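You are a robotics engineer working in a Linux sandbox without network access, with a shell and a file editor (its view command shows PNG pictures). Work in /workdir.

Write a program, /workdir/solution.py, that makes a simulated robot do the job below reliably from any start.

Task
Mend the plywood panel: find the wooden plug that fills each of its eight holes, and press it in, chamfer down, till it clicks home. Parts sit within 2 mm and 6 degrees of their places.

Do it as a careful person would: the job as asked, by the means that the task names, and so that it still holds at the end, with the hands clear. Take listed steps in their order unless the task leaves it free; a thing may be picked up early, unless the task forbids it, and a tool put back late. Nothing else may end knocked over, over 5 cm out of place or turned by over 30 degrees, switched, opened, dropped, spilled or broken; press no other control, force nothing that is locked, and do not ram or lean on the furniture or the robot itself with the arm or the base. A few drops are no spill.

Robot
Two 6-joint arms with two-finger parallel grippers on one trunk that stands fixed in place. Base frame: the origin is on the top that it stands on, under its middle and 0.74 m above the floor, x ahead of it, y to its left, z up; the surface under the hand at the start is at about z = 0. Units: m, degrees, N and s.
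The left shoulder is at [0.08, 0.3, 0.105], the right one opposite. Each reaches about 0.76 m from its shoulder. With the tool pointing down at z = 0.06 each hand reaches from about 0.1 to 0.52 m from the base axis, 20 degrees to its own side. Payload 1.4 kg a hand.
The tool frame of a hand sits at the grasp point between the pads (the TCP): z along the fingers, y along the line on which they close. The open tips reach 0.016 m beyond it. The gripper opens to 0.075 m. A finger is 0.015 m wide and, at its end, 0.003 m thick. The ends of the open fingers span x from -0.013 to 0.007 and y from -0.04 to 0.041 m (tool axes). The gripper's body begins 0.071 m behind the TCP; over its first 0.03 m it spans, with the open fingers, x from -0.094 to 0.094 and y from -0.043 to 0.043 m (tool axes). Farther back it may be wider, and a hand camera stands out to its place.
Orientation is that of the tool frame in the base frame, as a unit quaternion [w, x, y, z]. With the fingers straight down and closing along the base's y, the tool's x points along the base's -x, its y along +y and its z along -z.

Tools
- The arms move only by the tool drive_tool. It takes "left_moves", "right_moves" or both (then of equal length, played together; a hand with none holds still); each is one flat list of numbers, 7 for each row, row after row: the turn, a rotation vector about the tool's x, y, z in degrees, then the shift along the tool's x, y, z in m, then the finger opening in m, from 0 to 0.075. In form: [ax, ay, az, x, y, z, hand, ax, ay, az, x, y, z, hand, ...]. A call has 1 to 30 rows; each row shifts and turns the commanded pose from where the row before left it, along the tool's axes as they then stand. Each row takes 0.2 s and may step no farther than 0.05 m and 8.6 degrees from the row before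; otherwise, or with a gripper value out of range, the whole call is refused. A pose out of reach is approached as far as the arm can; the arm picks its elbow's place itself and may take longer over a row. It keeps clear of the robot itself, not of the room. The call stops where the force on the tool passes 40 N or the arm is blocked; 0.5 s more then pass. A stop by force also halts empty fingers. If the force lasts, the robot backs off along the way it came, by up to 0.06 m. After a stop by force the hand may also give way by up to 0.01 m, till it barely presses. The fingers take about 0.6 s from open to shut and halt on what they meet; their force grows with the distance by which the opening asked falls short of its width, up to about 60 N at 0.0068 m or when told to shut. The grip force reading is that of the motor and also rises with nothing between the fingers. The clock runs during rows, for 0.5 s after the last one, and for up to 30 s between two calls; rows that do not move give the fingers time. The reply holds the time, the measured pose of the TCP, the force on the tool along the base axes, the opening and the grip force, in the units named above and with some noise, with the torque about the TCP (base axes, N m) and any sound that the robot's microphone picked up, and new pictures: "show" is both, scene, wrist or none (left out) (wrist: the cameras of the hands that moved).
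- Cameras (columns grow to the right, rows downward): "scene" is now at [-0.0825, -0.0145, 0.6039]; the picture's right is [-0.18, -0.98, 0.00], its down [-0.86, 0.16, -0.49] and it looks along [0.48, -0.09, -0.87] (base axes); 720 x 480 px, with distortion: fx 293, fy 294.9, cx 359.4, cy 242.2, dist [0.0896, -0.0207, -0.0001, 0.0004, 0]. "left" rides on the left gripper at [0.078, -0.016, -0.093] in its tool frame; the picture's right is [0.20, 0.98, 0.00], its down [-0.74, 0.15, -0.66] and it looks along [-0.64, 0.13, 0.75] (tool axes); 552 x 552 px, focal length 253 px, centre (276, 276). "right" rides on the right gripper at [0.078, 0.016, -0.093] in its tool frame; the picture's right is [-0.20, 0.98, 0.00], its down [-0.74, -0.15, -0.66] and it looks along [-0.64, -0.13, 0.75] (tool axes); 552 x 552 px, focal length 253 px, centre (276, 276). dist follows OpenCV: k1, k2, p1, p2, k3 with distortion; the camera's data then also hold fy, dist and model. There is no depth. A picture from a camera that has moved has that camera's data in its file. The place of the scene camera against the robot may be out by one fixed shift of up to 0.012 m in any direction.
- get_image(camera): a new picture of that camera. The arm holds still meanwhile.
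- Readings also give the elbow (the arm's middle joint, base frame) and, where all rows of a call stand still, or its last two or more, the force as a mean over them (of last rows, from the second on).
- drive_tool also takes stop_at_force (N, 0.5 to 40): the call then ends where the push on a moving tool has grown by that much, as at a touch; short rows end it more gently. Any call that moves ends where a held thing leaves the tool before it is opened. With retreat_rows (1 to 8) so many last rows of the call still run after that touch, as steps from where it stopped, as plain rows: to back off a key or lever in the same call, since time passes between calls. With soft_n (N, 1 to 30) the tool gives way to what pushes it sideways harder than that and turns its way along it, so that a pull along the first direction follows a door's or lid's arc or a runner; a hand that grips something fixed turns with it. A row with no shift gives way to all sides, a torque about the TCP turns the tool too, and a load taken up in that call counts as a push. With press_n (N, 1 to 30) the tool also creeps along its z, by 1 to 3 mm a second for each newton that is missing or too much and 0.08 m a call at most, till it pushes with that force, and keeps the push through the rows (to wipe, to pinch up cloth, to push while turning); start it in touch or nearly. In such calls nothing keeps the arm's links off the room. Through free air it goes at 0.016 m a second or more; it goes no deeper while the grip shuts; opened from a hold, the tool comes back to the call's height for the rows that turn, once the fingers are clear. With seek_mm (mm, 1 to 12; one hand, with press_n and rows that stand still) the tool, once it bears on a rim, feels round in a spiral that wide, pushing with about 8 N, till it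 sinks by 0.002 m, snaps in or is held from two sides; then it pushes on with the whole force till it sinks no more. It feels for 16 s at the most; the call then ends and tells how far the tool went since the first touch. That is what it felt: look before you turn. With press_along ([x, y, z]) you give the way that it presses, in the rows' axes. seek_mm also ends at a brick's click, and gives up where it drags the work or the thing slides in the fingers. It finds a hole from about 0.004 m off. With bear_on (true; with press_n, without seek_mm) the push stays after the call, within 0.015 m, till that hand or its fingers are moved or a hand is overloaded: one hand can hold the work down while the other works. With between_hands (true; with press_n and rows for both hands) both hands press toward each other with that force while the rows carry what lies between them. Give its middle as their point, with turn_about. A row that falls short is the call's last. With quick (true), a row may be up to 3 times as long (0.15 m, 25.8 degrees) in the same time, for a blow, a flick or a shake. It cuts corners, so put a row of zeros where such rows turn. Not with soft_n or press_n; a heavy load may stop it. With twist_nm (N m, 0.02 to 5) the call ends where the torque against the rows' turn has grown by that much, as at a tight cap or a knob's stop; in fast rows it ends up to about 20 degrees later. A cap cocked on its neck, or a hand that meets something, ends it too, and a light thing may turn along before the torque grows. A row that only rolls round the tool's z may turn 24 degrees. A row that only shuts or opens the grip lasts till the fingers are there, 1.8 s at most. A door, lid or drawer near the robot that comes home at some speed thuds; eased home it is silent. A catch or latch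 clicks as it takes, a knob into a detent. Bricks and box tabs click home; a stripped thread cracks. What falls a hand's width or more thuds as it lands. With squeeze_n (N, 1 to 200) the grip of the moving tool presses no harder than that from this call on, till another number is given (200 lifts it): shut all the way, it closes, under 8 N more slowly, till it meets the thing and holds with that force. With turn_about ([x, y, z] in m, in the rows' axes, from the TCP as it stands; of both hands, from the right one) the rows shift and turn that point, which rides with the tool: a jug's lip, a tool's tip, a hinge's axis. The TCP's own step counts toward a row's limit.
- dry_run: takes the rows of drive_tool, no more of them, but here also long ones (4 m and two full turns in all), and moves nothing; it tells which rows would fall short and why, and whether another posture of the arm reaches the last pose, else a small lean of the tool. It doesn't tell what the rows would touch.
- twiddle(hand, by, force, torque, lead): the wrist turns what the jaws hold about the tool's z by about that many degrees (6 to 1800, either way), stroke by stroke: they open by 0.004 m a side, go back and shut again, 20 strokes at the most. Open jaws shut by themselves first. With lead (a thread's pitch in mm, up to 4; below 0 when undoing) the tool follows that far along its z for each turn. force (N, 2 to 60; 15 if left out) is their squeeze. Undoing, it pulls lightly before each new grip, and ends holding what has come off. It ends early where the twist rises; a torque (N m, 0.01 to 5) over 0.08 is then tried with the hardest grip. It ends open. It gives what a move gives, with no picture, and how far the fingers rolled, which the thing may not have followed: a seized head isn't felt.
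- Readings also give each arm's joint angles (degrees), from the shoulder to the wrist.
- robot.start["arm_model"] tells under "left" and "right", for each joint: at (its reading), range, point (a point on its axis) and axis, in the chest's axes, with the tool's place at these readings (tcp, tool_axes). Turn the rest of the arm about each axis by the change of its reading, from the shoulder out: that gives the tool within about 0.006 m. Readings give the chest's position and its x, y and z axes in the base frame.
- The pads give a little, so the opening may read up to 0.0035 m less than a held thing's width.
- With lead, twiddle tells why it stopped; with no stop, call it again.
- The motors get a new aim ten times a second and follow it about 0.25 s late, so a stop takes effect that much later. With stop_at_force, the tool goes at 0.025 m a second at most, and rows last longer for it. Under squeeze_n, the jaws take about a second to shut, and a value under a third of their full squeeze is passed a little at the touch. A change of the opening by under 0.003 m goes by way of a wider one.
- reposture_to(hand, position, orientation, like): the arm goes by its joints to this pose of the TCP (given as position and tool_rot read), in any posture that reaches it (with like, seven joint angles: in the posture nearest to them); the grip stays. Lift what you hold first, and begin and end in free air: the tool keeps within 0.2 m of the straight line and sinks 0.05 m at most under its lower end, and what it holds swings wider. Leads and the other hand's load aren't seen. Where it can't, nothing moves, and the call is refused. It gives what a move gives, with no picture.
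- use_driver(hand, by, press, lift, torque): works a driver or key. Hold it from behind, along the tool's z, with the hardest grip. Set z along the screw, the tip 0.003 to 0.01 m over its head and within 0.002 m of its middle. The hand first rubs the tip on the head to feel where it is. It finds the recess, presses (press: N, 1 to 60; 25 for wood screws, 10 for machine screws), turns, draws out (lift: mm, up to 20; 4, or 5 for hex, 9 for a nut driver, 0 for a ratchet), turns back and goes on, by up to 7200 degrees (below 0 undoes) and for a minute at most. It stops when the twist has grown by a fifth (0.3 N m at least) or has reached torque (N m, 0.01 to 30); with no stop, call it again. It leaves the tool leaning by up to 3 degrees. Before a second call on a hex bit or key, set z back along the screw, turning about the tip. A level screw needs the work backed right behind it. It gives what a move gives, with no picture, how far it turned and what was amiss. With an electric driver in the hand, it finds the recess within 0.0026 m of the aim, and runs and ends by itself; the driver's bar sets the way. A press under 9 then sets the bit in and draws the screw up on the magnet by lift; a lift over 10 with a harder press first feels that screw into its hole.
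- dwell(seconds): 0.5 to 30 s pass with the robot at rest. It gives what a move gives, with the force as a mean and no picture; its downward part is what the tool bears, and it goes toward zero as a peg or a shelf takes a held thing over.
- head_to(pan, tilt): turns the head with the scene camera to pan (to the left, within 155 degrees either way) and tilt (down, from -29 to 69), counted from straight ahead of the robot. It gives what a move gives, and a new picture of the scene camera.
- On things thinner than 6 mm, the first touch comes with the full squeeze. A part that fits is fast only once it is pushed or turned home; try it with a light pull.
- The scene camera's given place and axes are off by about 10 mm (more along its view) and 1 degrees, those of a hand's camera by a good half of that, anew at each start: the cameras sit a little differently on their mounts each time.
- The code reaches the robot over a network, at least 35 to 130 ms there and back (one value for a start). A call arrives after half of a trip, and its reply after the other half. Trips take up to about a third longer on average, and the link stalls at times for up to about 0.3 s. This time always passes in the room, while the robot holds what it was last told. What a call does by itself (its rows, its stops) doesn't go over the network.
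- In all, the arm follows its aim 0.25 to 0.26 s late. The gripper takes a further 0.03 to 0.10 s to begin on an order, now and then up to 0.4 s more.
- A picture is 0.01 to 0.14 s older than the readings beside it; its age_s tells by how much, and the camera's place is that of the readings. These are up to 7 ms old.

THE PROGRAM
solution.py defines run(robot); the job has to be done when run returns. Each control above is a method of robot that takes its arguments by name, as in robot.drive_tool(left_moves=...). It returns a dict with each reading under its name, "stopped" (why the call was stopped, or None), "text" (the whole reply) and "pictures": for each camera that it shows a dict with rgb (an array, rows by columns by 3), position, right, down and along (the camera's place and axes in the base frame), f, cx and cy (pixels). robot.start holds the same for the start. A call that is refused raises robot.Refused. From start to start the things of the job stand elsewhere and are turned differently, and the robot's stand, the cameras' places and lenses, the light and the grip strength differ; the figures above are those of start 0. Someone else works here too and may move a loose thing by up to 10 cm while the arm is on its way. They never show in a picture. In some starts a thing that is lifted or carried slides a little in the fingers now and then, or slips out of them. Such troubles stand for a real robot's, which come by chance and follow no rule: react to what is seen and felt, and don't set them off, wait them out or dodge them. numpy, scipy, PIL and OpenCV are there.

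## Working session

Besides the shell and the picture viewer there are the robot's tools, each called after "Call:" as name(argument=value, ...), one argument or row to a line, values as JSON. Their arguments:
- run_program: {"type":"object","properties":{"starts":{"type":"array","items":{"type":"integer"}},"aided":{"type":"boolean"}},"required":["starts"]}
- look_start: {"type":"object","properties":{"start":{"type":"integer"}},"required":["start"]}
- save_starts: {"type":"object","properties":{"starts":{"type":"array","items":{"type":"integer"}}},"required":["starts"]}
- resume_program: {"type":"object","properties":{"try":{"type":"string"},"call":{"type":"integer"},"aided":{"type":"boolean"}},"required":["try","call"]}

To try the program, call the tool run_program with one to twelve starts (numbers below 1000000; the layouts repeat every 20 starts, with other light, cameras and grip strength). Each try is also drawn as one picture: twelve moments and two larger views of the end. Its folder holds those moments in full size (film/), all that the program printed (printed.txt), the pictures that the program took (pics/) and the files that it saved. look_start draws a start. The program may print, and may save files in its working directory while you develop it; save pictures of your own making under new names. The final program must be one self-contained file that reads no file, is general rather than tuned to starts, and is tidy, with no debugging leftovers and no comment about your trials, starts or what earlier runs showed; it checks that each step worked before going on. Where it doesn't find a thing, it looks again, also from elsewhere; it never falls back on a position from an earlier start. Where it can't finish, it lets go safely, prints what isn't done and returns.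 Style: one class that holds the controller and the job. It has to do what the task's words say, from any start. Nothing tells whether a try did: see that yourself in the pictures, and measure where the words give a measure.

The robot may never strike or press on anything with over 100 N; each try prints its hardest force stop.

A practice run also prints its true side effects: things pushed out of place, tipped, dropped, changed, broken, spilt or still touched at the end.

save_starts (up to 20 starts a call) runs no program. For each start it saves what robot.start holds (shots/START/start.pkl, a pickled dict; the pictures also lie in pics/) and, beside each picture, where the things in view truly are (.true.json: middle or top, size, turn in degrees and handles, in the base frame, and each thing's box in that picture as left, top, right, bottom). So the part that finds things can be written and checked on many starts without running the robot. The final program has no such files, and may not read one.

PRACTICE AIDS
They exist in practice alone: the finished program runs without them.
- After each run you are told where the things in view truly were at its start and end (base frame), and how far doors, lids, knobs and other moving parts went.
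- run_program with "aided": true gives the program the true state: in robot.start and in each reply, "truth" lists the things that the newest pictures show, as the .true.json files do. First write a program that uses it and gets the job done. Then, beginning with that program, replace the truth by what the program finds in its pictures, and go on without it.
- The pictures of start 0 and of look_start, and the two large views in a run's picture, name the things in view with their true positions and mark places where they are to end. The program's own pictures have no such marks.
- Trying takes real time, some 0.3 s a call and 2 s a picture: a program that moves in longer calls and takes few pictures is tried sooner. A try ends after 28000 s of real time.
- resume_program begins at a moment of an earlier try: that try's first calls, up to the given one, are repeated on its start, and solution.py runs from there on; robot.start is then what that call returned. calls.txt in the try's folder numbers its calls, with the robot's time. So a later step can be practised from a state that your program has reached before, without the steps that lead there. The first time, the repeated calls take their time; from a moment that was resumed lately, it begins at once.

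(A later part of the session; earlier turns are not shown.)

```bash
cd /workdir; cat dev/b_arm.py
```

```text
class PanelMender:
    """The controller and the job."""

    def __init__(self, robot):
        self.robot = robot
        self.reading = robot.start
        self.arms = {hand: self.new_arm(hand) for hand in HANDS}
        self.gains = {camera: self.balance(camera) for camera in ("scene", *HANDS)}
        self.panel = None        # pose of the middle of its top
        self.holes = []
        self.working = None      # the hand that is out over the table
        self.held = None         # the plug in that hand
        self.fast = False        # whether the last plug was heard to click home

    # ------------------------------------------------------------ the arms' model

    def new_arm(self, hand):
        start = self.robot.start
        model, chest = start["arm_model"][hand], np.array(start["chest position"])
        axes = np.array(model["axis"])[JOINTS]
        home = shift(*(chest + model["tcp"]))
        home[:3, :3] = Rotation.from_matrix(np.array(model["tool_axes"]).T).as_matrix()
        return Record(at=np.radians(model["at"])[JOINTS], limits=np.radians(model["range"])[JOINTS],
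                      points=chest + np.array(model["point"])[JOINTS], home=home,
                      axes=axes / np.linalg.norm(axes, axis=1, keepdims=True),
                      mount=inverse(self.read_pose(hand)) @ self.camera_pose(start["pictures"][hand]),
                      errors=np.zeros(len(ARM_SPREAD)), aim=self.read_pose(hand), opening=OPEN,
                      motors=np.radians(model["at"])[JOINTS], slack=np.zeros(6), sightings=[], tips=None)

    @staticmethod
    def camera_pose(picture):
        pose = shift(*picture["position"])
        axes = np.c_[picture["right"], picture["down"], picture["along"]]
        pose[:3, :3] = Rotation.from_matrix(axes).as_matrix()
        return pose

    def read_pose(self, hand):
        pose = shift(*self.reading[hand + "_position"])
        pose[:3, :3] = Rotation.from_quat(np.roll(self.reading[hand + "_tool_rot"], -1)).as_matrix()
        return pose

    def chain(self, hand, joints):
        """The tool's pose as the motors reckon it, and the joints' points and axes."""
        arm, pose, points, axes = self.arms[hand], np.eye(4), [], []
        for point, axis, angle in zip(arm.points, arm.axes, joints - arm.at):
            points.append(carry(pose, point))
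            axes.append(pose[:3, :3] @ axis)
            turn = motion([*(axis * angle), 0, 0, 0])
            turn[:3, 3] = point - turn[:3, :3] @ point
            pose = pose @ turn
        return pose @ arm.home, np.array(points), np.array(axes)

    def true_pose(self, hand, joints, errors=None):
        """Where the tool truly is at these joint readings."""
        errors = self.arms[hand].errors if errors is None else errors
        _, points, axes = self.chain(hand, joints)
        lever = points[5] - points
        sag = errors[6:12] * (lever[:, 0] * axes[:, 1] - lever[:, 1] * axes[:, 0])
        foot = shift(*points[0])
        return foot @ motion(errors[12:18]) @ inverse(foot) @ self.chain(hand, joints + errors[:6] + sag)[0]

    def true_mount(self, hand, errors=None):
        arm = self.arms[hand]
        return arm.mount @ motion((arm.errors if errors is None else errors)[18:])

    def solve(self, hand, pose, joints, true=True):
        """The joint readings that put the tool at a pose, or None."""
        for _ in range(40):
            read, points, axes = self.chain(hand, joints)
            now = self.true_pose(hand, joints) if true else read
            miss = np.r_[0.3 * step_of(pose @ inverse(now))[:3], pose[:3, 3] - now[:3, 3]]
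            if np.linalg.norm(miss) < 1e-5:
                return joints
            jacobian = np.r_[0.3 * axes.T, np.cross(axes, read[:3, 3] - points).T]
            change = np.linalg.solve(jacobian.T @ jacobian + 1e-5 * np.eye(6), jacobian.T @ miss)
            joints = joints + change * min(1, 0.4 / np.abs(change).max())
        return None

    def joints(self, hand, read=None):
        """The joint readings, made finer by a reading of the tool's pose."""
        rough = np.radians(self.reading[hand + "_joint angles"])[JOINTS]
        fine = self.solve(hand, self.read_pose(hand) if read is None else read, rough, true=False)
        return rough if fine is None else fine

    def tool(self, hand):
        return self.true_pose(hand, self.joints(hand) + self.arms[hand].slack)

    def bearing(self, hand, point):
        x, y = point[:2] - self.arms[hand].points[0, :2]
        return np.arctan2(y, x)

    def posture(self, hand, pose):
        """Joint readings for a pose, off the robot's body, the joints' ends and a stretched elbow."""
        arm, bearing = self.arms[hand], self.bearing(hand, pose[:3, 3])
        body = carry(pose, np.linspace([-0.06, 0, -0.09], [0.07, 0, -0.09], 6))[:, :2]
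        if np.hypot(*body.T).min() < 0.085 or np.hypot(*(body - arm.points[0, :2]).T).min() < 0.11:
            return None
        seed = arm.at.copy()
        seed[0] += bearing * arm.axes[0, 2]
        seed[5] += wrap(yaw_of(pose @ DOWN) - bearing) * arm.axes[5, 2]
        joints = self.solve(hand, pose, seed)
        if joints is None or joints[2] < 52 * DEG:
            return None
        free = (joints > arm.limits[:, 0] + 3 * DEG) & (joints < arm.limits[:, 1] - 3 * DEG)
        return joints if free.all() else None

    def leaning(self, hand, point, heading, lean):
        """The tool at a point with its camera looking along a heading, fingers leaning outward."""
        bearing = self.bearing(hand, point)
        return (level(*point, bearing) @ motion([0, -lean, 0, 0, 0, 0])
                @ level(0, 0, 0, heading - bearing) @ DOWN)

    def upright(self, hand, point, heading, most=45):
        """The pose at a point and heading that leans least, or None if it is out of reach."""
        for lean in np.arange(0, most + 1, 3) * DEG:
            pose = self.leaning(hand, point, heading, lean)
            if self.posture(hand, pose) is not None:
                return pose
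        return None

    # ------------------------------------------------------------ moving

    def drive(self, hand, aims, opening=None, rest=1, **options):
        """Send the commanded pose through a list of aims; tells whether it got through."""
        arm, rows = self.arms[hand], []
        arm.opening = arm.opening if opening is None else float(np.clip(opening, 0, OPEN))
        aims = aims + [(aims or [arm.aim])[-1]] * rest
        for before, aim in zip([arm.aim] + aims, aims):
            step = step_of(inverse(before) @ aim)
            rows.append([*np.degrees(step[:3]).tolist(), *step[3:].tolist(), arm.opening])
        for first in range(0, len(rows), 30):
            moves = {hand + "_moves": sum(rows[first:first + 30], [])}
            self.reading = self.robot.drive_tool(**moves, **options)
            for sound in re.findall("snap|click|pop", str(self.reading.get("heard"))):
                self.fast = sound != "pop"
            motors = self.joints(hand)
            arm.slack, arm.motors = np.clip(arm.slack + arm.motors - motors, -BACKLASH, BACKLASH), motors
            through = not self.reading["stopped"] and "out of reach" not in self.reading["text"]
            arm.aim = aims[:first + 30][-1] if through else self.read_pose(hand)
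            self.check_hold(hand)
            if not through:
                return False
        return True

    def move(self, hand, pose, pace=0.035, opening=None):
        """Take the tool to a pose, straight if it is near and by the joints if it is far."""
        arm = self.arms[hand]
        goal = None if pose is None else self.posture(hand, pose)
        if goal is None:
            raise RuntimeError(f"a place is out of the {hand} hand's reach")
        begin = self.solve(hand, arm.aim, self.joints(hand), true=False)
        begin = self.joints(hand) if begin is None else begin
        end = self.chain(hand, goal)[0]
        way = step_of(inverse(arm.aim) @ end)
        near = np.linalg.norm(way[3:]) < 0.07 and np.abs(goal - begin).max() < 25 * DEG
        for count in range(1, 200):
            parts = np.arange(1, count + 1) / count
            aims = [arm.aim @ motion(way * part) if near else
                    self.chain(hand, begin + (goal - begin) * part)[0] for part in parts]
            for aim, part in zip(aims, parts):
                aim[2, 3] = arm.aim[2, 3] + part * (end[2, 3] - arm.aim[2, 3])
            steps = np.array([step_of(inverse(a) @ b) for a, b in zip([arm.aim] + aims, aims)])
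            if (np.linalg.norm(steps[:, :3], axis=1).max() < 8.4 * DEG
                    and np.linalg.norm(steps[:, 3:], axis=1).max() < pace):
                break
        if not self.drive(hand, aims, opening):
            raise RuntimeError(f"the {hand} hand was stopped: {self.reading['stopped']}")

    def land(self, hand, pose, heights, up=UP):
        """Lower the tool toward a pose in steps that steer it against the joints' friction."""
        arm, most = self.arms[hand], np.repeat([3 * DEG, 0.008], 3)
        for height in heights:
            joints = self.solve(hand, shift(*height * up) @ pose, arm.motors)
            if joints is None:
                raise RuntimeError(f"a place is out of the {hand} hand's reach")
            miss = step_of(inverse(self.read_pose(hand)) @ self.chain(hand, joints - arm.slack)[0])
            self.drive(hand, [arm.aim @ motion(np.clip(0.8 * miss, -most, most))], rest=0)

    def rise(self, hand, height=TRAVEL):
        """Lift the tool straight up, and draw it in a little if it is at the end of its reach."""
        here = self.tool(hand)
        if here[2, 3] < height - 0.008:
            inward = np.r_[self.arms[hand].points[0, :2] - here[:2, 3], 0]
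            for part in np.arange(0, 0.2, 0.01):
                pose = shift(*(part * inward + [0, 0, height - here[2, 3]])) @ here
                if self.posture(hand, pose) is not None:
                    return self.move(hand, pose, pace=0.015)
            self.drive(hand, [shift(0, 0, z) @ self.arms[hand].aim for z in (0.015, 0.03, 0.045)])

    def travel(self, hand, pose, opening=None):
        """Go to a pose above the table's things, with the other hand out of the way."""
        if self.working not in (None, hand):
            self.park(self.working)
        self.working = hand
        self.rise(hand)
        self.move(hand, pose, opening=opening)
        arm, read = self.arms[hand], self.read_pose(hand)
        drift = step_of(inverse(arm.aim) @ read)
        if np.linalg.norm(drift[:3]) > 1.5 * DEG:
            arm.aim = read
        elif np.linalg.norm(drift[3:]) > 0.004:
            arm.aim = shift(*(read - arm.aim)[:3, 3]) @ arm.aim

    def park(self, hand):
        foot = self.arms[hand].points[0]
        point = np.array([foot[0] + 0.28, 1.45 * foot[1], 0.13])
        self.rise(hand)
        self.move(hand, self.upright(hand, point, self.bearing(hand, point)))

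    # ------------------------------------------------------------ seeing

    def look(self, camera):
        """A new picture, with the camera's true pose and the part that the hand leaves clear."""
        return self.view_of(camera, self.robot.get_image(camera=camera))

    def balance(self, camera):
        """Gains that take the colour cast out of a camera's pictures, judged by the grey grippers."""
        view = self.view_of(camera, self.robot.start, gains=1)
        if camera in HANDS:
            body = view.rgb[-110:-30, 200:350].reshape(-1, 3)
        else:
            axis = np.linspace([0, 0, -0.09], [0, 0, -0.2], 40)
            uv = pixels(view, np.concatenate([carry(self.read_pose(hand), axis) for hand in HANDS]))
            uv = uv[((uv > 0) & (uv < view.rgb.shape[1::-1])).all(1)].astype(int)
            body = cv2.blur(view.rgb, (3, 3))[uv[:, 1], uv[:, 0]]
        if len(body) < 10:
            return 1
        return np.median((body[:, :1] + 1) / (body + 1), axis=0) * np.clip(65 / np.median(body[:, 0]), 1, 1.6)

    def view_of(self, camera, reply, gains=None):
        picture = reply["pictures"][camera]
        rgb = picture["rgb"] * (self.gains[camera] if gains is None else gains)
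        view = Record(hand=camera, rgb=rgb.astype(np.float32),
                      focal=np.array([picture["f"], picture.get("fy", picture["f"])]),
                      centre=np.array([picture["cx"], picture["cy"]]),
                      bend=picture.get("dist", [0, 0]), pose=self.camera_pose(picture),
                      clear=np.ones(picture["rgb"].shape[:2], np.uint8))
        if camera in HANDS:
            arm = self.arms[camera]
            view.joints = self.joints(camera, view.pose @ inverse(arm.mount)) + arm.slack
            view.opening = self.reading[camera + "_opening"]
            self.register(view)
        return view

    def register(self, view):
        """Bring a hand camera's pose and its mask of the fingers up to the present calibration."""
        mount = self.true_mount(view.hand)
        view.tool = self.true_pose(view.hand, view.joints)
        view.pose = view.tool @ mount
        hidden = np.zeros_like(view.clear)
        for side in (-1, 1):
            finger = (FINGER + [0, view.opening / 2, 0]) * [1, side, 1]
            corners = np.round(project(view, carry(inverse(mount), finger))).astype(np.int32)
            cv2.fillConvexPoly(hidden, cv2.convexHull(corners), 1)
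        margin = 31 if self.arms[view.hand].tips is None else 5
        view.clear = 1 - cv2.dilate(hidden, np.ones((margin, margin), np.uint8))
        view.clear[BODY_ROW:] = 0

    def tip_pixels(self, view, errors=None):
        tips = (TIP + [0, view.opening / 2, 0]) * [[1, -1, 1], [1, 1, 1]]
        return project(view, carry(inverse(self.true_mount(view.hand, errors)), tips))

    # ------------------------------------------------------------ the panel

    def panel_outline(self, view, pose, holes):
        """The rims of the holes and those edges of the panel that face away from the camera."""
        points, normals = outline(PANEL)
        camera = inverse(pose)[:3, 3]
        away = ((points - camera) * normals).sum(1) > 0.005
        parts = [(points[away], np.cross(normals[away], UP))] + [placed(hole, hole.pose) for hole in holes]
        return [np.concatenate(part) for part in zip(*parts)]

    def fit_panel(self, view, spread, reaches, guess=None):
        guess = inverse(view.pose) @ (self.panel if guess is None else guess)
        holes = [hole for hole in self.holes if not hole.filled]
        return fit_outline(view, guess, *self.panel_outline(view, guess, holes), spread, reaches)

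    def calibrate(self, hand, views):
        """Fit an arm's errors to its pictures of the panel; the right arm also places the panel."""
        arm, size, weights = self.arms[hand], len(ARM_SPREAD), []
        arm.sightings = [view for view in views if view.fit.support > 0.6 and view.fit.seen > 25]
        if len(arm.sightings) >= 3:
            tips = fingertips(views, self.tip_pixels(views[0], 0 * ARM_SPREAD))
            arm.tips = arm.tips if tips is None else tips
        for view in arm.sightings:
            lever = np.cross(inverse(view.fit.pose)[:3, 3], np.eye(3)).T
            noise = np.block([[np.eye(3), 0 * lever], [lever, np.eye(3)]]) * ARM_NOISE
            covariance = np.linalg.inv(view.fit.information + np.eye(6)) + noise @ noise.T
            weights.append(np.linalg.inv(np.linalg.cholesky(covariance)))

        def unpack(x):
            across, along, turn = x[size:] * [0.03, 0.03, 0.1] * (hand == "right")
            return x[:size] * ARM_SPREAD, self.panel @ level(across, along, 0, turn)

        def misses(x):
            errors, panel = unpack(x)
            mount, parts = self.true_mount(hand, errors), [x]
            for view, weight in zip(arm.sightings, weights):
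                seen = self.true_pose(hand, view.joints, errors) @ mount @ view.fit.pose
                parts.append(weight @ step_of(inverse(seen) @ panel))
            if arm.tips is not None:
                parts.append((self.tip_pixels(views[0], errors) - arm.tips).ravel() / 0.4)
            return np.concatenate(parts)

        fit = least_squares(misses, np.r_[arm.errors / ARM_SPREAD, 0, 0, 0],
                            loss="soft_l1", f_scale=3, max_nfev=6)
        arm.errors, self.panel = unpack(fit.x)
        for view in views:
            self.register(view)

    def map_holes(self, views, reach):
        for view in views:
            self.note_holes(view)
        for hole in self.holes:
            self.measure_hole(hole, views, reach)
        self.holes = [hole for hole in self.holes if self.has_rim(hole, views)]

    @staticmethod
    def has_rim(hole, views):
        """Whether a sharp rim stays in the hole's place from picture to picture, as no shadow's does."""
        fits = [fit_outline(view, view.fit.pose, *placed(hole, hole.pose), ON_SPOT, (3,)) for view in views]
        return sum(fit.support * fit.seen for fit in fits) > 0.5 * sum(fit.seen for fit in fits)

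    def note_holes(self, view):
        """Add the holes that a picture shows for the first time."""
        frame = view.pose @ view.fit.pose
        rgb, known, grid = overhead(view, frame, PANEL.length / 2 - 0.005, PANEL.width / 2 - 0.005, 0.001)
        for blob in blobs(~lit_wood(rgb, known), known):
            middle, yaw, length, width = spread_of(grid[blob])
            new = all(np.hypot(*(hole.pose[:2, 3] - middle)) > 0.03 for hole in self.holes)
            if new and 0.012 < width < 0.06 and length < 0.12 and blob.sum() * 1e-6 > 0.6 * length * width:
                hole = Record(kind="round" if length < 1.35 * width else "oval", length=length + 0.001,
                              width=width + 0.001, pose=level(*middle, 0, yaw),
                              filled=False, plug=None, last=None, stray=False, fallen=False,
                              tries=0, failures=0, aside=0)
                self.measure_hole(hole, [view], 6)
                self.holes.append(hole)

    def measure_hole(self, hole, views, reach):
        """Fit a hole's place, size and kind of shape to its rim in pictures of the panel."""
        fits = []
        for kind in ["round"] if hole.kind == "round" else ["oval", "boat"]:
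            shape = Record(**{**vars(hole), "kind": kind})
            for span in [reach] if kind == hole.kind else [8, reach]:
                shape, support = fit_shape(shape, rim_points(shape, views, span), span)
            fits.append((support, shape))
        vars(hole).update(vars(max(fits, key=lambda fit: fit[0])[1]))

    def sight_panel(self, hand, point, heading, lean):
        """Look at the panel from a pose, if it is in reach, and find it in the picture."""
        pose = self.leaning(hand, point, heading, lean)
        if self.posture(hand, pose) is None:
            pose = self.upright(hand, point, heading)
        if pose is None:
            return None
        self.travel(hand, pose, OPEN)
        view, guess, reaches = self.look(hand), None, (16, 10, 6, 3, 2)
        if len(self.arms[hand].sightings) < 2:
            yaws = yaw_of(self.panel) + np.arange(-8, 9, 2) * DEG
            guess, reaches = locate_panel(view, self.panel[:2, 3], 0.32, yaws), (30, 24) + reaches
        view.fit = self.fit_panel(view, np.repeat([5 * DEG, 0.02], 3), reaches, guess)
        return view

    def spot_panel(self, afresh):
        """Find the panel roughly, with the scene camera."""
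        centre, yaws = np.array([0.3, -0.2]), np.arange(-180, 0, 3) * DEG
        self.panel = None if afresh else locate_panel(self.view_of("scene", self.robot.start), centre, 0.5, yaws)
        for pan in (-35, -10, -60):
            if self.panel is None:
                self.park("right")
                self.reading = self.robot.head_to(pan=pan, tilt=58)
                self.panel = locate_panel(self.look("scene"), centre, 0.5, yaws)
        if self.panel is None:
            raise RuntimeError("the panel was not found")

    def sight_from(self, hand):
        """Calibrate an arm anew on the panel, and map its holes with the right one.

        Tells whether most pictures could be used and agree on where the panel lies.
        """
        arm, views = self.arms[hand], []
        arm.errors, arm.sightings, arm.tips = np.zeros(len(ARM_SPREAD)), [], None
        for x, y, height, roll, lean in STATIONS[hand]:
            point = np.r_[self.panel[:2, 3] + [x, y], height]
            view = self.sight_panel(hand, point, self.bearing(hand, point) + roll * DEG, lean * DEG)
            if view is not None:
                views.append(view)
                self.calibrate(hand, views)
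        for view in views:
            view.fit = self.fit_panel(view, np.repeat([0.5 * DEG, 0.003], 3), (8, 4, 2))
        for reaches in [(8, 4, 2), (4, 2), (3, 2), (2, 2), (2, 2)] if hand == "right" else [(4, 2)]:
            if hand == "right":
                self.map_holes(arm.sightings, reaches[0])
            for view in views:
                view.fit = self.fit_panel(view, np.repeat([0.5 * DEG, 0.003], 3), reaches)
            self.calibrate(hand, views)
        if len(arm.sightings) < 0.6 * len(STATIONS[hand]) or arm.tips is None:
            return False
        misses = [np.linalg.norm((view.pose @ view.fit.pose - self.panel)[:3, 3]) for view in arm.sightings]
        self.trace('sighted', hand, [round(x * 1e3, 1) for x in misses], [round(v.fit.support, 2) for v in arm.sightings], np.round(np.abs(arm.errors / ARM_SPREAD).max(), 1))
        return max(misses) < 0.008 and np.abs(arm.errors / ARM_SPREAD).max() < 4.5

    def survey(self):
        """Find the panel, map its holes and calibrate the right arm on it."""
        for attempt in range(3):
            self.holes = []
            self.spot_panel(afresh=attempt > 0)
            if self.sight_from("right") and (len(self.holes) == HOLE_COUNT or attempt == 2):
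                return
        raise RuntimeError("the panel could not be measured")

    def calibrate_left(self):
        for _ in range(2):
            if self.sight_from("left"):
                return
            self.refind_panel()
        self.arms["left"].sightings = []
        raise RuntimeError("the left arm could not be calibrated")
```

```bash
cd /workdir; sed -n 1,290p dev/c_job.py
```

```text
    # ------------------------------------------------------------ finding the plugs

    @staticmethod
    def plug_of(hole):
        return Record(kind=hole.kind, length=hole.length - PLAY, width=hole.width - PLAY)

    def name_of(self, hole):
        return f"{hole.kind} hole of {hole.length * 1000:.0f} by {hole.width * 1000:.0f} mm"

    def spot_plugs(self, view):
        """Tell for each plug on a tray or the table which hole it fills, and note where it lies."""
        centre = view.pose[:2, 3] + 0.08 * view.pose[:2, 2]
        rgb, known, grid = overhead(view, level(*centre, TRAY_FLOOR + PLUG_HEIGHT, 0), 0.24, 0.24, 0.001)
        grid = np.dstack([grid + centre, np.full(known.shape, TRAY_FLOOR + PLUG_HEIGHT)])
        spotted = []
        for blob in blobs(opened(woody(rgb), 3) & known, known):
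            if not 250 < blob.sum() < 4500:
                continue
            top = PLUG_HEIGHT + (0 if bluish(rgb[grown(blob, 15) & ~blob]).mean() > 0.4 else TRAY_FLOOR)
            plane = on_plane(view.pose[:3, 3], grid, top)[..., :2]
            middle, _, length, width = spread_of(plane[blob])
            if np.linalg.norm(middle - view.pose[:2, 3]) > 2 * (view.pose[2, 3] - top):
                continue
            matches = [(match_plug(view, blob, plane, top, self.plug_of(hole)), hole) for hole in self.holes
                       if not hole.filled and -0.006 < length - hole.length < 0.03 and -0.006 < width - hole.width < 0.03]
            matches.sort(key=lambda pair: pair[0].misfit - 0.3 * pair[0].support)
            self.trace('blob', np.round(middle, 3), [(round(h.length * 1e3), round(a.misfit, 2), round(a.support, 2), round(a.pose[2, 3] * 1e3, 1)) for a, h in matches[:2]])
            if matches and matches[0][0].misfit < 0.22 and matches[0][0].support > 0.65:
                spotted.append(matches[0])
        # Nearer plugs are seen better, so they have the last word.
        spotted.sort(key=lambda pair: -np.linalg.norm((pair[0].pose - view.pose)[:3, 3]))
        for match, hole in spotted:
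            for other in self.holes:
                if other.plug is not None and np.linalg.norm((other.plug - match.pose)[:2, 3]) < 0.012:
                    other.plug = None
            hole.plug, hole.last = match.pose, match.pose[:2, 3]
        return [hole for _, hole in spotted]

    def without_holes(self, view):
        """A picture in which the rims of the holes, and the plugs that are home, are masked."""
        clear = view.clear.copy()
        for hole in self.holes:
            rim = placed(hole, self.panel @ hole.pose)[0]
            shown = np.r_[rim, rim + (PLUG_HEIGHT - HOLE_DEPTH) * UP] if hole.filled else rim
            if carry(inverse(view.pose), shown)[:, 2].min() > 0.03:
                corners = cv2.convexHull(np.round(pixels(view, shown)).astype(np.int32))
                cv2.polylines(clear, [corners], True, 0, 3)
                if hole.filled:
                    cv2.fillConvexPoly(clear, corners, 0)
        return Record(**{**vars(view), "clear": clear})

    def over_panel(self, point, margin=0.0):
        x, y, _ = np.abs(carry(inverse(self.panel), np.r_[point[:2], 0]))
        return x < PANEL.length / 2 + margin and y < PANEL.width / 2 + margin

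    def floor_at(self, point):
        """About how high a plug's foot lies at a place."""
        if any(np.linalg.norm((self.panel @ hole.pose)[:2, 3] - point[:2]) < 0.012 for hole in self.holes):
            return PANEL_TOP - 0.7 * HOLE_DEPTH
        return PANEL_TOP if self.over_panel(point) else TRAY_FLOOR / 2

    def spot_stray(self, view, hole, near):
        """Look round a place for a plug that may lie on the panel, askew or on its side."""
        rgb, known, grid = overhead(view, level(*near, PANEL_TOP, 0), 0.16, 0.16, 0.001)
        grid = np.dstack([grid + near, np.full(known.shape, PANEL_TOP)])
        mask, shape = plug_coloured(rgb, known), self.plug_of(hole)
        for other in self.holes:
            if other is not hole and other.plug is not None and np.linalg.norm(other.plug[:2, 3] - near) < 0.3:
                mask &= ~grown(silhouette(view, grid, other, other.plug), 5)
        fits = [match_stray(view, blob, grid, self.floor_at(grid[blob].mean(0)), shape)
                for blob in blobs(opened(mask, 7), np.ones_like(known))
                if 0.3 * PLUG_HEIGHT < blob.sum() * 1e-6 / shape.length < 3 * shape.width + 0.03]
        self.trace('stray', [(round(f.merit, 2), round(tilt_of(f.pose) / DEG), np.round(f.pose[:3, 3], 3)) for f in sorted(fits, key=lambda f: -f.merit)[:2]])
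        best = max(fits, key=lambda fit: fit.merit, default=None)
        return best.pose if best is not None and best.merit > 1.1 else None

    def sight_plug(self, view, hole, near):
        """Note where a hole's plug lies, if a picture shows it flat or straying round a place."""
        flat = any(other is hole for other in self.spot_plugs(view))
        stray = self.spot_stray(view, hole, near) if hole.stray or not flat else None
        hole.stray = not flat or (stray is not None and tilt_of(stray) > 25 * DEG)
        if hole.stray:
            hole.plug, hole.last = stray, hole.last if stray is None else stray[:2, 3]

    def hints(self):
        """The places of small patches of wood that the scene camera shows, the clearest first."""
        rgb, known, grid = overhead(self.look("scene"), level(0.36, -0.25, PLUG_HEIGHT, 0), 0.28, 0.7, 0.002)
        patches = [blob for blob in blobs(woody(rgb) & known, known) if 35 < blob.sum() < 1200]
        patches.sort(key=lambda blob: -np.mean(1 - rgb[blob][:, 2] / rgb[blob][:, 0]))
        return [grid[blob].mean(0) + [0.36, -0.25] for blob in patches[:14]]

    def nearer_hand(self, point):
        return min(HANDS, key=lambda hand: np.linalg.norm(point[:2] - self.arms[hand].points[0, :2]))

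    def watch(self, hand, point, roll=0):
        """Look down at a place from well above it."""
        if hand == "left" and not self.arms[hand].sightings:
            self.calibrate_left()
        foot, bearing = self.arms[hand].points[0, :2], self.bearing(hand, point)
        reach = np.clip(np.linalg.norm(point - foot), 0.2, 0.47)
        spot = np.r_[foot + reach * np.array([np.cos(bearing), np.sin(bearing)]), 0.09 if self.held else 0.12]
        poses = [self.leaning(hand, spot, bearing + turn, lean * DEG)
                 for turn in (roll, 0, 1.2, -1.2) for lean in (10, 20, 0, 30)]
        self.travel(hand, next((pose for pose in poses if self.posture(hand, pose) is not None), None),
                    None if self.held else OPEN)
        return self.look(hand)

    def new_hints(self):
        """The places of wood in the scene camera's picture at which no plug is known to lie."""
        tried = []
        for point in self.hints():
            plugs = [hole.plug[:2, 3] for hole in self.holes if hole.plug is not None]
            if all(np.linalg.norm(point - other) > 0.03 for other in tried + plugs):
                tried.append(point)
                yield point, 0

    def take_stock(self):
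        """Look at each patch of wood till a plug is known for every hole."""
        for point, roll in self.new_hints():
            self.trace('watch', point, roll)
            self.spot_plugs(self.watch(self.nearer_hand(point), point, roll))
            if all(hole.plug is not None for hole in self.holes):
                return

    def search(self, hole):
        """Look for a plug where it was last seen, then where wood shows, then everywhere."""
        last = [] if hole.last is None else [(hole.last, roll * DEG) for roll in (0, 50, -50)]
        table = [(np.array([x, y]), 30 * DEG) for y in np.arange(0.2, -0.85, -0.14) for x in (0.2, 0.33, 0.46)]
        for places in (last, self.new_hints(), table):
            for point, roll in places:
                self.trace('watch', point, roll)
                self.sight_plug(self.watch(self.nearer_hand(point), point, roll), hole, point)
                if hole.plug is not None:
                    return
        hole.tries += TRIES // 2
        raise RuntimeError(f"the plug for the {self.name_of(hole)} was not found")

    # ------------------------------------------------------------ picking up and putting down

    def room_for(self, hole, grasp):
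        """How far the open fingers would stay from the other plugs."""
        others = [placed(self.plug_of(other), other.plug)[0] for other in self.holes
                  if other is not hole and other.plug is not None]
        side = hole.width / 2 + 0.01
        tips = carry(grasp, np.array(list(product((-0.01, 0.006), (-side, side), [TIP[2]]))))
        return min([np.linalg.norm((rim[:, None] - tips)[..., :2], axis=2).min() for rim in others], default=1)

    @staticmethod
    def stance(hole):
        """A level frame on top of a plug, along whose y the fingers close, and what they will span."""
        up = hole.plug[:3, 2]
        middle, toward = hole.plug[:3, 3] - up * PLUG_HEIGHT / 2, np.arctan2(up[1], up[0])
        if tilt_of(hole.plug) > 55 * DEG:
            return level(*middle + (hole.width / 2 - 0.002) * UP, toward + np.pi / 2), PLUG_HEIGHT + PLAY
        return level(*middle + PLUG_HEIGHT / 2 * UP, toward if hole.kind == "round" else yaw_of(hole.plug)), hole.width

    def plan_grasp(self, hole, former=None):
        """The hand and pose that take a plug with the least lean and twist.

        Only an upright grasp by the right hand is direct, that is, fit to put the plug in its hole.
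        """
        top, span = self.stance(hole)
        point, plans = top[:3, 3] - BITE * UP, []
        for hand in {"right", self.nearer_hand(point)}:
            bearing = self.bearing(hand, point)
            if hole.kind == "round" and tilt_of(hole.plug) < 15 * DEG:
                headings = [(bearing + roll * DEG, 0) for roll in range(-100, 101, 20)]
            else:
                headings = [(yaw_of(top) + (end + twist) * DEG, abs(twist))
                            for end in (0, 180) for twist in (0, 14, -14, 28, -28)]
            for (heading, twist), pitch, aside in product(headings, (0, 10, 19, 28), (0, 10, -10)):
                roll = abs(wrap(heading - bearing)) / DEG
                awkward = (hand == "left") + twist + pitch + 2.5 * abs(aside)
                grasp = (level(*point, heading) @ motion([aside * DEG, -pitch * DEG, 0, 0, 0, 0])
                         @ DOWN @ shift(0, 0, -TIP[2]))
                cramped = max(0, 0.012 - self.room_for(hole, grasp)) * 1000
                change = 0 if former is None else abs(wrap(heading - former.heading)) * 3
                if roll < 125:
                    plans.append(Record(hand=hand, grasp=grasp, heading=heading, direct=awkward == 0, twist=twist,
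                                        top=top, span=span,
                                        cost=10 * (awkward > 0) + awkward + roll / 40 + cramped + change))
        for plan in sorted(plans, key=lambda plan: plan.cost):
            if all(self.posture(plan.hand, shift(0, 0, z) @ plan.grasp) is not None for z in (0.014, -0.002)):
                return plan
        raise RuntimeError(f"the plug for the {self.name_of(hole)} lies out of reach")

    def approach(self, hole):
        """Hover over a plug and look again, till it lies where it is expected; gives the grasp."""
        plan = None
        for _ in range(5):
            if hole.plug is None:
                self.search(hole)
            before, plan = hole.plug, self.plan_grasp(hole, plan)
            if plan.hand == "left" and not self.arms["left"].sightings:
                self.calibrate_left()
            point = carry(plan.grasp, np.array([0, 0, -0.045]))
            self.travel(plan.hand, self.upright(plan.hand, point, plan.heading), OPEN)
            self.sight_plug(self.look(plan.hand), hole, before[:2, 3])
            if hole.plug is not None and np.linalg.norm((hole.plug - before)[:3, 3]) < 0.02:
                former, plan = plan, self.plan_grasp(hole, plan)
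                if plan.hand == former.hand and abs(wrap(plan.heading - former.heading)) < 45 * DEG:
                    return plan
        raise RuntimeError(f"the plug for the {self.name_of(hole)} could not be placed for sure")

    def pick(self, hole, plan):
        """Grip a plug and lift it, and see how it sits in the fingers."""
        hand, on_side = plan.hand, plan.span != hole.width
        gap = plan.span + (0.024 if hole.stray else 0.016) + hole.length * np.sin(plan.twist * DEG) / 2
        self.move(hand, shift(0, 0, 0.014) @ plan.grasp, pace=0.02, opening=gap)
        self.land(hand, plan.grasp, (0.009, 0.005, 0.0025, 0.001, 0))
        self.trace('down', step_of(inverse(plan.grasp) @ self.tool(hand)))
        if self.tool(hand)[2, 3] - plan.grasp[2, 3] > 0.003:
            raise RuntimeError("the fingers did not get down beside a plug")
        self.grip(hand, plan.span, 0.01 if hole.stray else 0.001)
        tool = self.tool(hand)
        if on_side:
            grip = self.toppling(hole, np.sign(hole.plug[:3, 2] @ tool[:3, 1]))
        else:
            lying = inverse(tool) @ hole.plug
            pitch = np.clip(np.arctan2(-lying[0, 2], -lying[2, 2]), -30 * DEG, 30 * DEG)
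            grip = motion([0, pitch, 0, lying[0, 3], 0, lying[2, 3]]) @ DOWN
        self.held = Record(hole=hole, span=plan.span, origin=plan.top, grip=grip, slid=hole.stray)
        hole.plug, hole.fallen = None, hole.fallen or on_side
        self.rise(hand, max(TRAVEL, plan.grasp[2, 3] + 0.03) + on_side * (hole.width - PLUG_HEIGHT))
        if not on_side:
            self.see_grip(self.look(hand), SNUG)

    def grip(self, hand, span, spare):
        """Shut the fingers, and open them again unless they meet a thing of about some width."""
        gap = self.arms[hand].opening
        self.drive(hand, [], opening=0, rest=3)
        self.trace('shut', self.reading[hand + "_opening"], span)
        if not -0.0048 < self.reading[hand + "_opening"] - span < spare:
            self.drive(hand, [], opening=gap, rest=3)
            raise RuntimeError("the fingers missed a plug")

    @staticmethod
    def toppling(hole, side):
        """Where, in the tool's frame, a plug held on its side falls flat when it is set down leaning."""
        foot = shift(0, -side * PLUG_HEIGHT / 2, TIP[2] - BITE - 0.002 + hole.width)
        return foot @ motion([side * 50 * DEG, 0, 0, 0, 0, 0]) @ shift(0, -side * hole.width / 2, -PLUG_HEIGHT) @ DOWN

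    def check_hold(self, hand):
        if self.held and (self.reading[hand + "_opening"] < self.held.span / 2
                          or "left the tool" in (self.reading["stopped"] or "")):
            hole, self.held = self.held.hole, None
            hole.last, hole.stray, hole.fallen = self.tool(hand)[:2, 3], True, True
            raise RuntimeError("a plug slipped out of the fingers")

    def see_grip(self, view, spread):
        """Measure how the held plug sits: as expected, unless the picture shows that it has slid."""
        shape, expected = self.plug_of(self.held.hole), view.tool @ self.held.grip
        fit = fit_plug(view, shape, expected, spread)
        self.trace('grip', step_of(inverse(expected) @ fit.pose), round(fit.support, 2))
        if fit.support < 0.8:
            slid = fit_plug(self.without_holes(view), shape, expected, SLID)
            self.trace('   slid', step_of(inverse(expected) @ slid.pose), round(slid.support, 2))
            if slid.support > max(fit.support + 0.1, 0.85):
                fit = slid
        self.held.slid |= fit.support < 0.7 or abs(step_of(inverse(expected) @ fit.pose)[1]) > 3 * DEG
        if fit.support > 0.6:
            self.held.grip = inverse(view.tool) @ fit.pose

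    def release(self, hand):
        """Ease off, open the fingers and draw them back."""
        held, plug = self.held, self.tool(hand) @ self.held.grip
        self.drive(hand, [shift(0, 0, -0.001) @ self.read_pose(hand)], rest=2)
        self.held, held.hole.plug, held.hole.last, held.hole.stray = None, plug, plug[:2, 3], held.slid
        self.withdraw(hand, held.span + 0.016, (0.007, 0.014))

    def withdraw(self, hand, opening, steps):
        self.drive(hand, [], opening=opening, rest=3)
        self.drive(hand, [self.arms[hand].aim @ shift(0, 0, -step) for step in steps])

    def turn_over(self):
        """Pass the held plug from the right hand to the left, which takes it by its other end."""
        held, over = self.held, motion([np.pi, 0, 0, 0, 0, -PLUG_HEIGHT])
        held.hole.failures = 0
        if not self.arms["left"].sightings:
            self.calibrate_left()
        self.rise("right", 0.15)
        self.move("right", OFFER)
        plug, grip = self.tool("right") @ held.grip @ over, shift(0, 0, TIP[2] - 0.006) @ DOWN
        try:
            for back in (0.08, 0.05, 0.035):
                self.move("left", plug @ inverse(grip) @ shift(0, 0, -back), opening=OPEN)
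                fit = match_offered(self.look("left"), self.plug_of(held.hole), plug)
                self.trace('offered', step_of(inverse(plug) @ fit.pose), round(fit.support, 2))
                plug[:3, 3] = fit.pose[:3, 3] if fit.support > 0.6 else plug[:3, 3]
```

```bash
cd /workdir; sed -n 290,530p dev/c_job.py; cat dev/dbg.py; cat dev/e12.py; cat dev/dig.sh; cat dev/ed.py; cat mk.sh
```

```text
                plug[:3, 3] = fit.pose[:3, 3] if fit.support > 0.6 else plug[:3, 3]
            if fit.support <= 0.6:
                raise RuntimeError("the left hand does not see the plug that it is to take")
            self.land("left", plug @ inverse(grip), (0.026, 0.018, 0.011, 0.006, 0.003, 0.001, 0, 0), plug[:3, 2])
            self.trace('take', step_of(grip @ inverse(plug) @ self.tool("left")))
            self.grip("left", held.span, 0.002)
            held.grip, held.origin, held.slid, self.working = grip, level(0.3, 0, 0, 0), True, "left"
        finally:
            empty = "left" if self.working == "right" else "right"
            self.withdraw(empty, OPEN, (0.01, 0.025, 0.04, 0.055))
            self.park(empty)
        self.see_grip(self.look("left"), SNUG)

    def put_down(self, hand, plug):
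        """Set the held plug down at a pose."""
        goal = plug @ inverse(self.held.grip)
        point = carry(goal, np.array([0, 0, -0.01])) + [0, 0, max(0.02, TRAVEL - 0.01 - goal[2, 3])]
        self.travel(hand, self.upright(hand, point, yaw_of(goal @ DOWN)))
        self.move(hand, shift(0, 0, 0.012) @ goal, pace=0.015)
        self.land(hand, goal, (0.007, 0.002))
        self.push(hand, 4, 0.012)
        self.release(hand)
        self.rise(hand)

    def free_spots(self, view, hole):
        """Poses on bare table or tray floor, in a picture, with room for a plug and the fingers."""
        centre, cell = view.pose[:2, 3], 0.003
        rgb, known, grid = overhead(view, level(*centre, 0, 0), 0.27, 0.27, cell)
        rgb = cv2.medianBlur(rgb, 5)
        table = bluish(rgb) & known
        dark = known & ~table & ~woody(rgb) & (rgb[..., 0] < 1.2 * np.median(rgb[..., 2][table]) if table.any() else 120)
        rooms = [(cv2.distanceTransform(np.pad(mask, 1).astype(np.uint8), cv2.DIST_L2, 5)[1:-1, 1:-1] * cell - margin, floor)
                 for mask, margin, floor in ((table, 0.002, 0), (dark, 0.008, TRAY_FLOOR))]
        for (room, floor), yaw in product(rooms, np.arange(0, 180, 30) * DEG):
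            end = np.round((hole.length - hole.width) / 2 / cell * np.array([np.sin(yaw), np.cos(yaw)])).astype(int)
            ends = np.minimum(np.roll(room, end, (0, 1)), np.roll(room, -end, (0, 1)))
            spare = np.minimum(room - 0.014, ends - 0.007) - hole.width / 2
            for row, column in zip(*np.nonzero(spare[::3, ::3] > 0)):
                yield (level(*(centre + grid[3 * row, 3 * column]), floor + PLUG_HEIGHT, yaw),
                       spare[3 * row, 3 * column])

    def bring_nearer(self, hand):
        """Set the held plug down where the right hand can take it upright."""
        hole, foot = self.held.hole, self.arms["right"].points[0, :2]
        points = [foot + 0.39 * np.array([np.cos(turn), np.sin(turn)]) for turn in np.arange(-72, 73, 12) * DEG]
        points.sort(key=lambda point: np.linalg.norm(point - self.held.origin[:2, 3]))
        for point in [point for point in points if not self.over_panel(point, 0.02)][:3]:
            spots = []
            for spot, spare in self.free_spots(self.watch(hand, point), hole):
                far = np.linalg.norm(spot[:2, 3] - foot)
                if 0.22 < far < 0.46 and spot[0, 3] > 0.13:
                    way = np.linalg.norm((spot - self.held.origin)[:2, 3])
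                    spots.append((2 * max(far - 0.41, 0) + 0.2 * way - 2 * min(spare, 0.012), spot))
            self.trace('spots', len(spots))
            for _, spot in sorted(spots, key=lambda pair: pair[0])[:150]:
                for plug in (spot, spot @ level(0, 0, 0, np.pi)):
                    if self.can_relay(hand, plug):
                        self.trace('relay to', plug[:3, 3], yaw_of(plug) / DEG)
                        return self.put_down(hand, plug)
        raise RuntimeError("there is no free spot for a far plug")

    def can_relay(self, hand, plug):
        """Whether a hand can set the held plug at a pose, and the right hand take it from there."""
        if self.posture(hand, shift(0, 0, 0.012) @ plug @ inverse(self.held.grip)) is None:
            return False
        bearing = self.bearing("right", plug[:3, 3])
        point = plug[:3, 3] + [0.012 * np.cos(bearing), 0.012 * np.sin(bearing), 0.025]
        return any(self.posture("right", level(*point, yaw_of(plug) + end) @ DOWN) is not None for end in (0, np.pi))

    # ------------------------------------------------------------ pressing a plug home

    def push(self, hand, force, depth=0.03):
        """Press down till the push has grown by some force; the command then rests at the tool."""
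        aims = [shift(0, 0, -z) @ self.arms[hand].aim for z in np.arange(0.0025, depth + 0.001, 0.0025)]
        return not self.drive(hand, aims, rest=0, stop_at_force=force)

    def seat_of(self, hole, panel, height):
        """The pose of the held plug at some height over its seat, turned so that it suits the arm."""
        seat = panel @ hole.pose @ shift(0, 0, PLUG_HEIGHT - HOLE_DEPTH)
        bearing = self.bearing("right", seat[:3, 3])
        turns = np.arange(0, 360, 30 if hole.kind == "round" else 180) * DEG
        for turn in sorted(turns, key=lambda turn: abs(wrap(yaw_of(seat) + turn - bearing))):
            turned = seat @ level(0, 0, 0, turn)
            if all(self.posture("right", shift(0, 0, z) @ turned @ inverse(self.held.grip)) is not None for z in (0, 0.03)):
                return shift(0, 0, height) @ turned
        raise RuntimeError(f"the {self.name_of(hole)} lies out of reach")

    def sight_hole(self, hole):
        """Hover over a hole with its plug and measure both; gives the seat."""
        for _ in range(3):
            hover = self.seat_of(hole, self.panel, 0.03)
            self.travel("right", hover @ inverse(self.held.grip))
            view = self.look("right")
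            self.see_grip(view, STEADY)
            rim = placed(hole, view.tool @ self.held.grip)[0]
            corners = np.round(pixels(view, np.r_[rim, rim - [0, 0, PLUG_HEIGHT]])).astype(np.int32)
            cv2.fillConvexPoly(view.clear, cv2.convexHull(corners), 0)
            fit = self.fit_panel(view, np.array([0.2 * DEG, 0.2 * DEG, 0.5 * DEG, 0.003, 0.003, 0.001]), (8, 5, 3, 2))
            panel = view.pose @ fit.pose
            own = fit_outline(view, fit.pose, *placed(hole, hole.pose), ON_SPOT, (2,))
            self.trace('panel', step_of(inverse(self.panel @ hole.pose) @ panel @ hole.pose), round(fit.support, 2), fit.seen, round(own.support, 2), own.seen)
            if fit.support > 0.5 and own.support > 0.6:
                self.panel = level(*panel[:2, 3], PANEL_TOP, yaw_of(panel))
                seat = view.pose @ own.pose @ hole.pose @ shift(0, 0, PLUG_HEIGHT - HOLE_DEPTH)
                return seat @ level(0, 0, 0, wrap(yaw_of(hover) - yaw_of(seat)) if hole.kind == "round" else
                                    np.pi * round(wrap(yaw_of(hover) - yaw_of(seat)) / np.pi))
            self.refind_panel()
        raise RuntimeError(f"the {self.name_of(hole)} is not where it was")

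    def refind_panel(self):
        """Look for the panel afresh, in case it has been moved."""
        for roll in (0, 50 * DEG, -50 * DEG):
            view = self.watch("right", self.panel[:2, 3], roll)
            before = self.panel
            guess = locate_panel(view, before[:2, 3], 0.36, yaw_of(before) + np.arange(-30, 31, 2) * DEG)
            if guess is not None:
                self.panel = guess
                fit = self.fit_panel(view, np.array([0.3 * DEG, 0.3 * DEG, 3 * DEG, 0.02, 0.02, 0.001]), (24, 16, 10, 6, 3, 2))
                self.trace('refind', step_of(inverse(before) @ view.pose @ fit.pose), fit.support)
                found = view.pose @ fit.pose
                self.panel = level(*found[:2, 3], PANEL_TOP, yaw_of(found)) if fit.support > 0.5 else before
                if fit.support > 0.5:
                    return

    def insert(self, hole):
        """Put the held plug in its hole and press it home; tells whether it has left the hand."""
        for aside in (0, 0.001, -0.001):
            seat = self.sight_hole(hole)
            if self.held.slid and hole.tries < TRIES // 2:
                break
            hole.failures += 1
            rim = seat @ shift(hole.aside + aside, 0, HOLE_DEPTH) @ inverse(self.held.grip)
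            self.move("right", shift(0, 0, 0.012) @ rim, pace=0.01)
            self.fast = False
            self.land("right", rim, (0.009, 0.006, 0.0035, 0.0015, 0, -0.002))
            self.trace('  landed', step_of(inverse(seat) @ self.tool("right") @ self.held.grip), self.reading["right_wrist_force"])
            if self.drive("right", [], rest=2, press_n=15, seek_mm=2):
                self.push("right", 2)
            self.trace('  seek', step_of(inverse(seat) @ self.tool("right") @ self.held.grip), self.reading["right_wrist_force"], self.fast)
            if self.fast or (self.tool("right") @ self.held.grip - seat)[2, 3] < 0.0045:
                self.release("right")
                if not self.fast and self.lies_level(hole, seat):
                    self.press_top(seat)
                self.rise("right")
                hole.filled, hole.plug, hole.stray = self.fast, seat, not self.fast
                return True
        return False

    def lies_level(self, hole, seat):
        """Look whether a plug has gone into its hole with both ends; if not, mend the aim."""
        self.travel("right", shift(0, 0, 0.045) @ seat @ DOWN @ shift(0, 0, -TIP[2]), OPEN)
        fit = fit_plug(self.look("right"), self.plug_of(hole), shift(0, 0, 0.002) @ seat, LOOSE,
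                       floor=seat[2, 3] - PLUG_HEIGHT + HOLE_DEPTH + 0.001)
        miss = step_of(inverse(seat) @ fit.pose)
        self.trace('  lies', miss, round(fit.support, 2))
        if abs(miss[1]) > 5 * DEG:
            hole.aside = np.clip(hole.aside + 0.001 * np.sign(miss[1]), -0.002, 0.002)
            return False
        return fit.support > 0.7 and np.hypot(*miss[3:5]) < 0.0025

    def press_top(self, seat):
        """Press a plug that lies in its hole with the shut fingertips."""
        above = shift(0, 0, 0.008) @ seat @ DOWN @ shift(0, 0, -TIP[2])
        self.drive("right", [], opening=0, rest=3)
        self.move("right", shift(0, 0, 0.005) @ above, pace=0.01)
        self.land("right", above, (0.002, 0, -0.002))
        for force in (12, 20):
            if not self.fast:
                self.push("right", force, 0.04)
                self.trace('  top', step_of(inverse(above) @ self.tool("right")), self.reading["right_wrist_force"], self.fast)
        self.drive("right", [shift(0, 0, z) @ self.arms["right"].aim for z in (0.005, 0.01)])

    # ------------------------------------------------------------ the job

    def trace(self, *a):
        pass

    def serve(self, hole):
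        """Take a hole's plug home, or nearer if it lies too far for that."""
        plan = self.approach(hole)
        self.trace('plan', plan.hand, plan.direct, plan.cost, hole.plug[:3, 3], yaw_of(hole.plug) / DEG)
        self.pick(hole, plan)
        if plan.direct and not hole.stray and not self.upside_down(hole) and self.insert(hole):
            return
        if plan.hand == "right" and plan.span == hole.width and self.upside_down(hole):
            self.turn_over()
        self.bring_nearer(self.working)

    @staticmethod
    def upside_down(hole):
        """A chamfer is too small to see, but a plug that keeps failing to click is the wrong way up."""
        return hole.failures >= (3 if hole.fallen else 6)

    def let_go(self):
        """Set down what the hand holds: on a free spot, where it lay, or else where the hand is."""
        def lower(hand):
            self.push(hand, 4, 0.15)
            self.release(hand)

        for way in (self.bring_nearer, lambda hand: self.put_down(hand, self.held.origin), lower):
            if self.held:
                self.attempt(way, self.working)
        self.attempt(self.rise, self.working)

    def attempt(self, step, *arguments):
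        """Do a step, and tell whether it went through."""
        try:
            step(*arguments)
            return True
        except (RuntimeError, ValueError, np.linalg.LinAlgError, self.robot.Refused) as trouble:
            print("Trouble:", trouble)
            self.trace('TROUBLE', trouble)
            return False

    def fill_holes(self):
        """Serve the holes whose plugs lie nearest first, which clears room for the far ones."""
        def rank(hole):
            far = 1 if hole.last is None else np.linalg.norm(hole.last - self.arms["right"].points[0, :2])
            return hole.tries // (TRIES // 2), not hole.stray, far

        while todo := [hole for hole in self.holes if not hole.filled and hole.tries < TRIES]:
            hole = min(todo, key=rank)
            hole.tries += 1
            self.trace('=====', self.name_of(hole), hole.tries)
            if not self.attempt(self.serve, hole):
                self.let_go()

    def mend(self):
        if self.attempt(self.survey):
            self.attempt(self.take_stock)
            self.fill_holes()
        for hand in HANDS:
            self.attempt(self.park, hand)
        for hole in self.holes:
            if not hole.filled:
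                print(f"Not done: the {self.name_of(hole)} has no plug home.")
        if len(self.holes) < HOLE_COUNT:
            print(f"Not done: only {len(self.holes)} of the {HOLE_COUNT} holes were found.")


import pickle, time, traceback, os
np.set_printoptions(precision=4,suppress=True,linewidth=200)
LOG=[]
def log(*a):
    with open('dbg.txt','a') as f: print(*a,file=f)
class Rec:
    def __init__(s,r): s.r=r; s.start=r.start; s.Refused=r.Refused; LOG.append(('start',{},r.start))
    def __getattr__(s,n):
        f=getattr(s.r,n)
        def g(**k):
            r=f(**k); LOG.append((n,k,r))
            if r.get('stopped') or r.get('heard') or 'reach' in r['text']: log(len(LOG)-1,'      >>',(r.get('stopped') or '')[:110],r.get('heard') or '',[l[:150] for l in r['text'].split('\n') if not l.startswith(('left','right','time','chest','head ','heard','stopped'))] or '')
            return r
        return g
def slim(m):
    import copy
    d={k:v for k,v in vars(m).items() if k not in('robot','reading')}
    d['arms']={h:copy.copy(a) for h,a in m.arms.items()}
    for a in d['arms'].values(): a.sightings=[None]*len(a.sightings)
    return copy.deepcopy(d)
STATES={}
def savelog():
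    out=[]
    for n,k,r in LOG:
        r=dict(r);r['pictures']={c:{**p,'rgb':cv2.imencode('.jpg',p['rgb'],[cv2.IMWRITE_JPEG_QUALITY,97,cv2.IMWRITE_JPEG_SAMPLING_FACTOR,cv2.IMWRITE_JPEG_SAMPLING_FACTOR_444])[1]} for c,p in r.get('pictures',{}).items()};out.append((n,k,r))
    pickle.dump(out,open('log.pkl','wb'));pickle.dump(STATES,open('states.pkl','wb'))
def fmt(s): return np.round(np.r_[np.degrees(s[:3]),s[3:]*1e3],1)
def plain(x):
    if isinstance(x,np.ndarray): return fmt(x) if x.shape==(6,) else x
    if isinstance(x,(float,np.floating)): return round(float(x),4)
    if isinstance(x,(list,tuple)): return [plain(y) for y in x]
    return x
class Dev(PanelMender):
    def trace(s,*a): log(len(LOG)-1,'%.0fs'%s.reading['time'],*[plain(x) for x in a])
    def look(s,c):
        v=super().look(c);STATES[len(LOG)-1]=slim(s)
        if s.held and 'truth' in LOG[-1][2]:
            log('         truth',[(t['centre'],t['tilt'],t['yaw']) for t in LOG[-1][2]['truth'] if abs(t['size'][0]+0.0005-s.held.hole.length)<0.0015],(v.tool@s.held.grip)[:3,3])
        return v
    def serve(s,hole):
        STATES[len(LOG)-1]=slim(s);return super().serve(hole)
    def survey(s):
        super().survey();s.trace('holes',len(s.arms['right'].sightings),[(k.kind[0],round(k.length*1e3,1),round(k.width*1e3,1)) for k in s.holes])
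def getstate(robot,run,call):
    m=Dev.__new__(Dev);vars(m).update(pickle.load(open(f'/workdir/runs/{run}/states.pkl','rb'))[call]);m.robot=Rec(robot);m.reading=robot.start
    for h,a in m.arms.items():
        if not hasattr(a,'slack'): a.slack=np.zeros(6);a.motors=m.joints(h)
    return m
def run(robot):
    try: Dev(Rec(robot)).mend()
    except Exception: log(traceback.format_exc())
    savelog()
class Exp(Dev):
    def insert(s,hole):
        if not getattr(hole,'once',False):
            hole.once=True;s.n+=1;mode=s.modes[s.n%len(s.modes)];log('SABOTAGE',mode)
            if mode=='flip':
                s.turn_over();hole.fallen=True;hole.failures=s.prefail;s.bring_nearer('left');return True
            if mode=='side':
                h=s.held;h.slid=True;ang=72*DEG
                foot=shift(0,-hole.width/2,TIP[2]-BITE+PLUG_HEIGHT)
                h.grip=foot@motion([ang,0,0,0,0,0])@shift(0,0,-PLUG_HEIGHT+0.018)@DOWN
                hole.fallen=True;s.bring_nearer('right');return True
        return super().insert(hole)
    def serve(s,hole):
        super().serve(hole)
        s.look('scene');log('   now',[(t['centre'],t['tilt']) for t in LOG[-1][2]['truth'] if hole.kind in t['name'] and abs(t['size'][0]+0.0005-hole.length)<0.0015])
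        if len(LOG)>s.limit: raise KeyboardInterrupt
def run(robot):
    try:
        m=Exp(Rec(robot));m.n=-1;m.modes=['flip','side'];m.prefail=0;m.limit=700;m.mend()
    except BaseException: log(traceback.format_exc())
    savelog()
grep -hE "=====|SABOT|   now|seek|lies| top |TROUBLE|offered|take |stray|shut|passes|blocked|left the" $1/dbg.txt | sed -E 's/^([0-9]+) [0-9]+s +/\1 /; s/ hole of ([0-9]+) by [0-9]+ mm/\1/; s/(seek|top) (\[[^]]*\]) \[[^]]*\]/\1 \2/; s/ +/ /g; s/array//g' | awk '/=====/{printf "\n%s",$0;next} {sub(/^[0-9]+ /,""); printf " |%s", $0}' | sed 's/=====//' | cut -c1-${2:-420}
def sub(s,a,b):
    assert s.count(a)==1,(s.count(a),a);return s.replace(a,b)
def between(s,a,b,new):
    i=s.index(a);j=s.index(b,i) if b else len(s);return s[:i]+new+s[j:]
H,B,C=(open(f'dev/{n}.py').read() for n in ('a_head','b_arm','c_job'))
def save():
    for n,s in (('a_head',H),('b_arm',B),('c_job',C)): open(f'dev/{n}.py','w').write(s)
cd /workdir; cat dev/a_head.py dev/b_arm.py dev/c_*.py dev/dbg.py $1 > solution.py; python -m pyflakes solution.py 2>/dev/null | grep -v redefinition; python -c "import ast;ast.parse(open('solution.py').read())"
```

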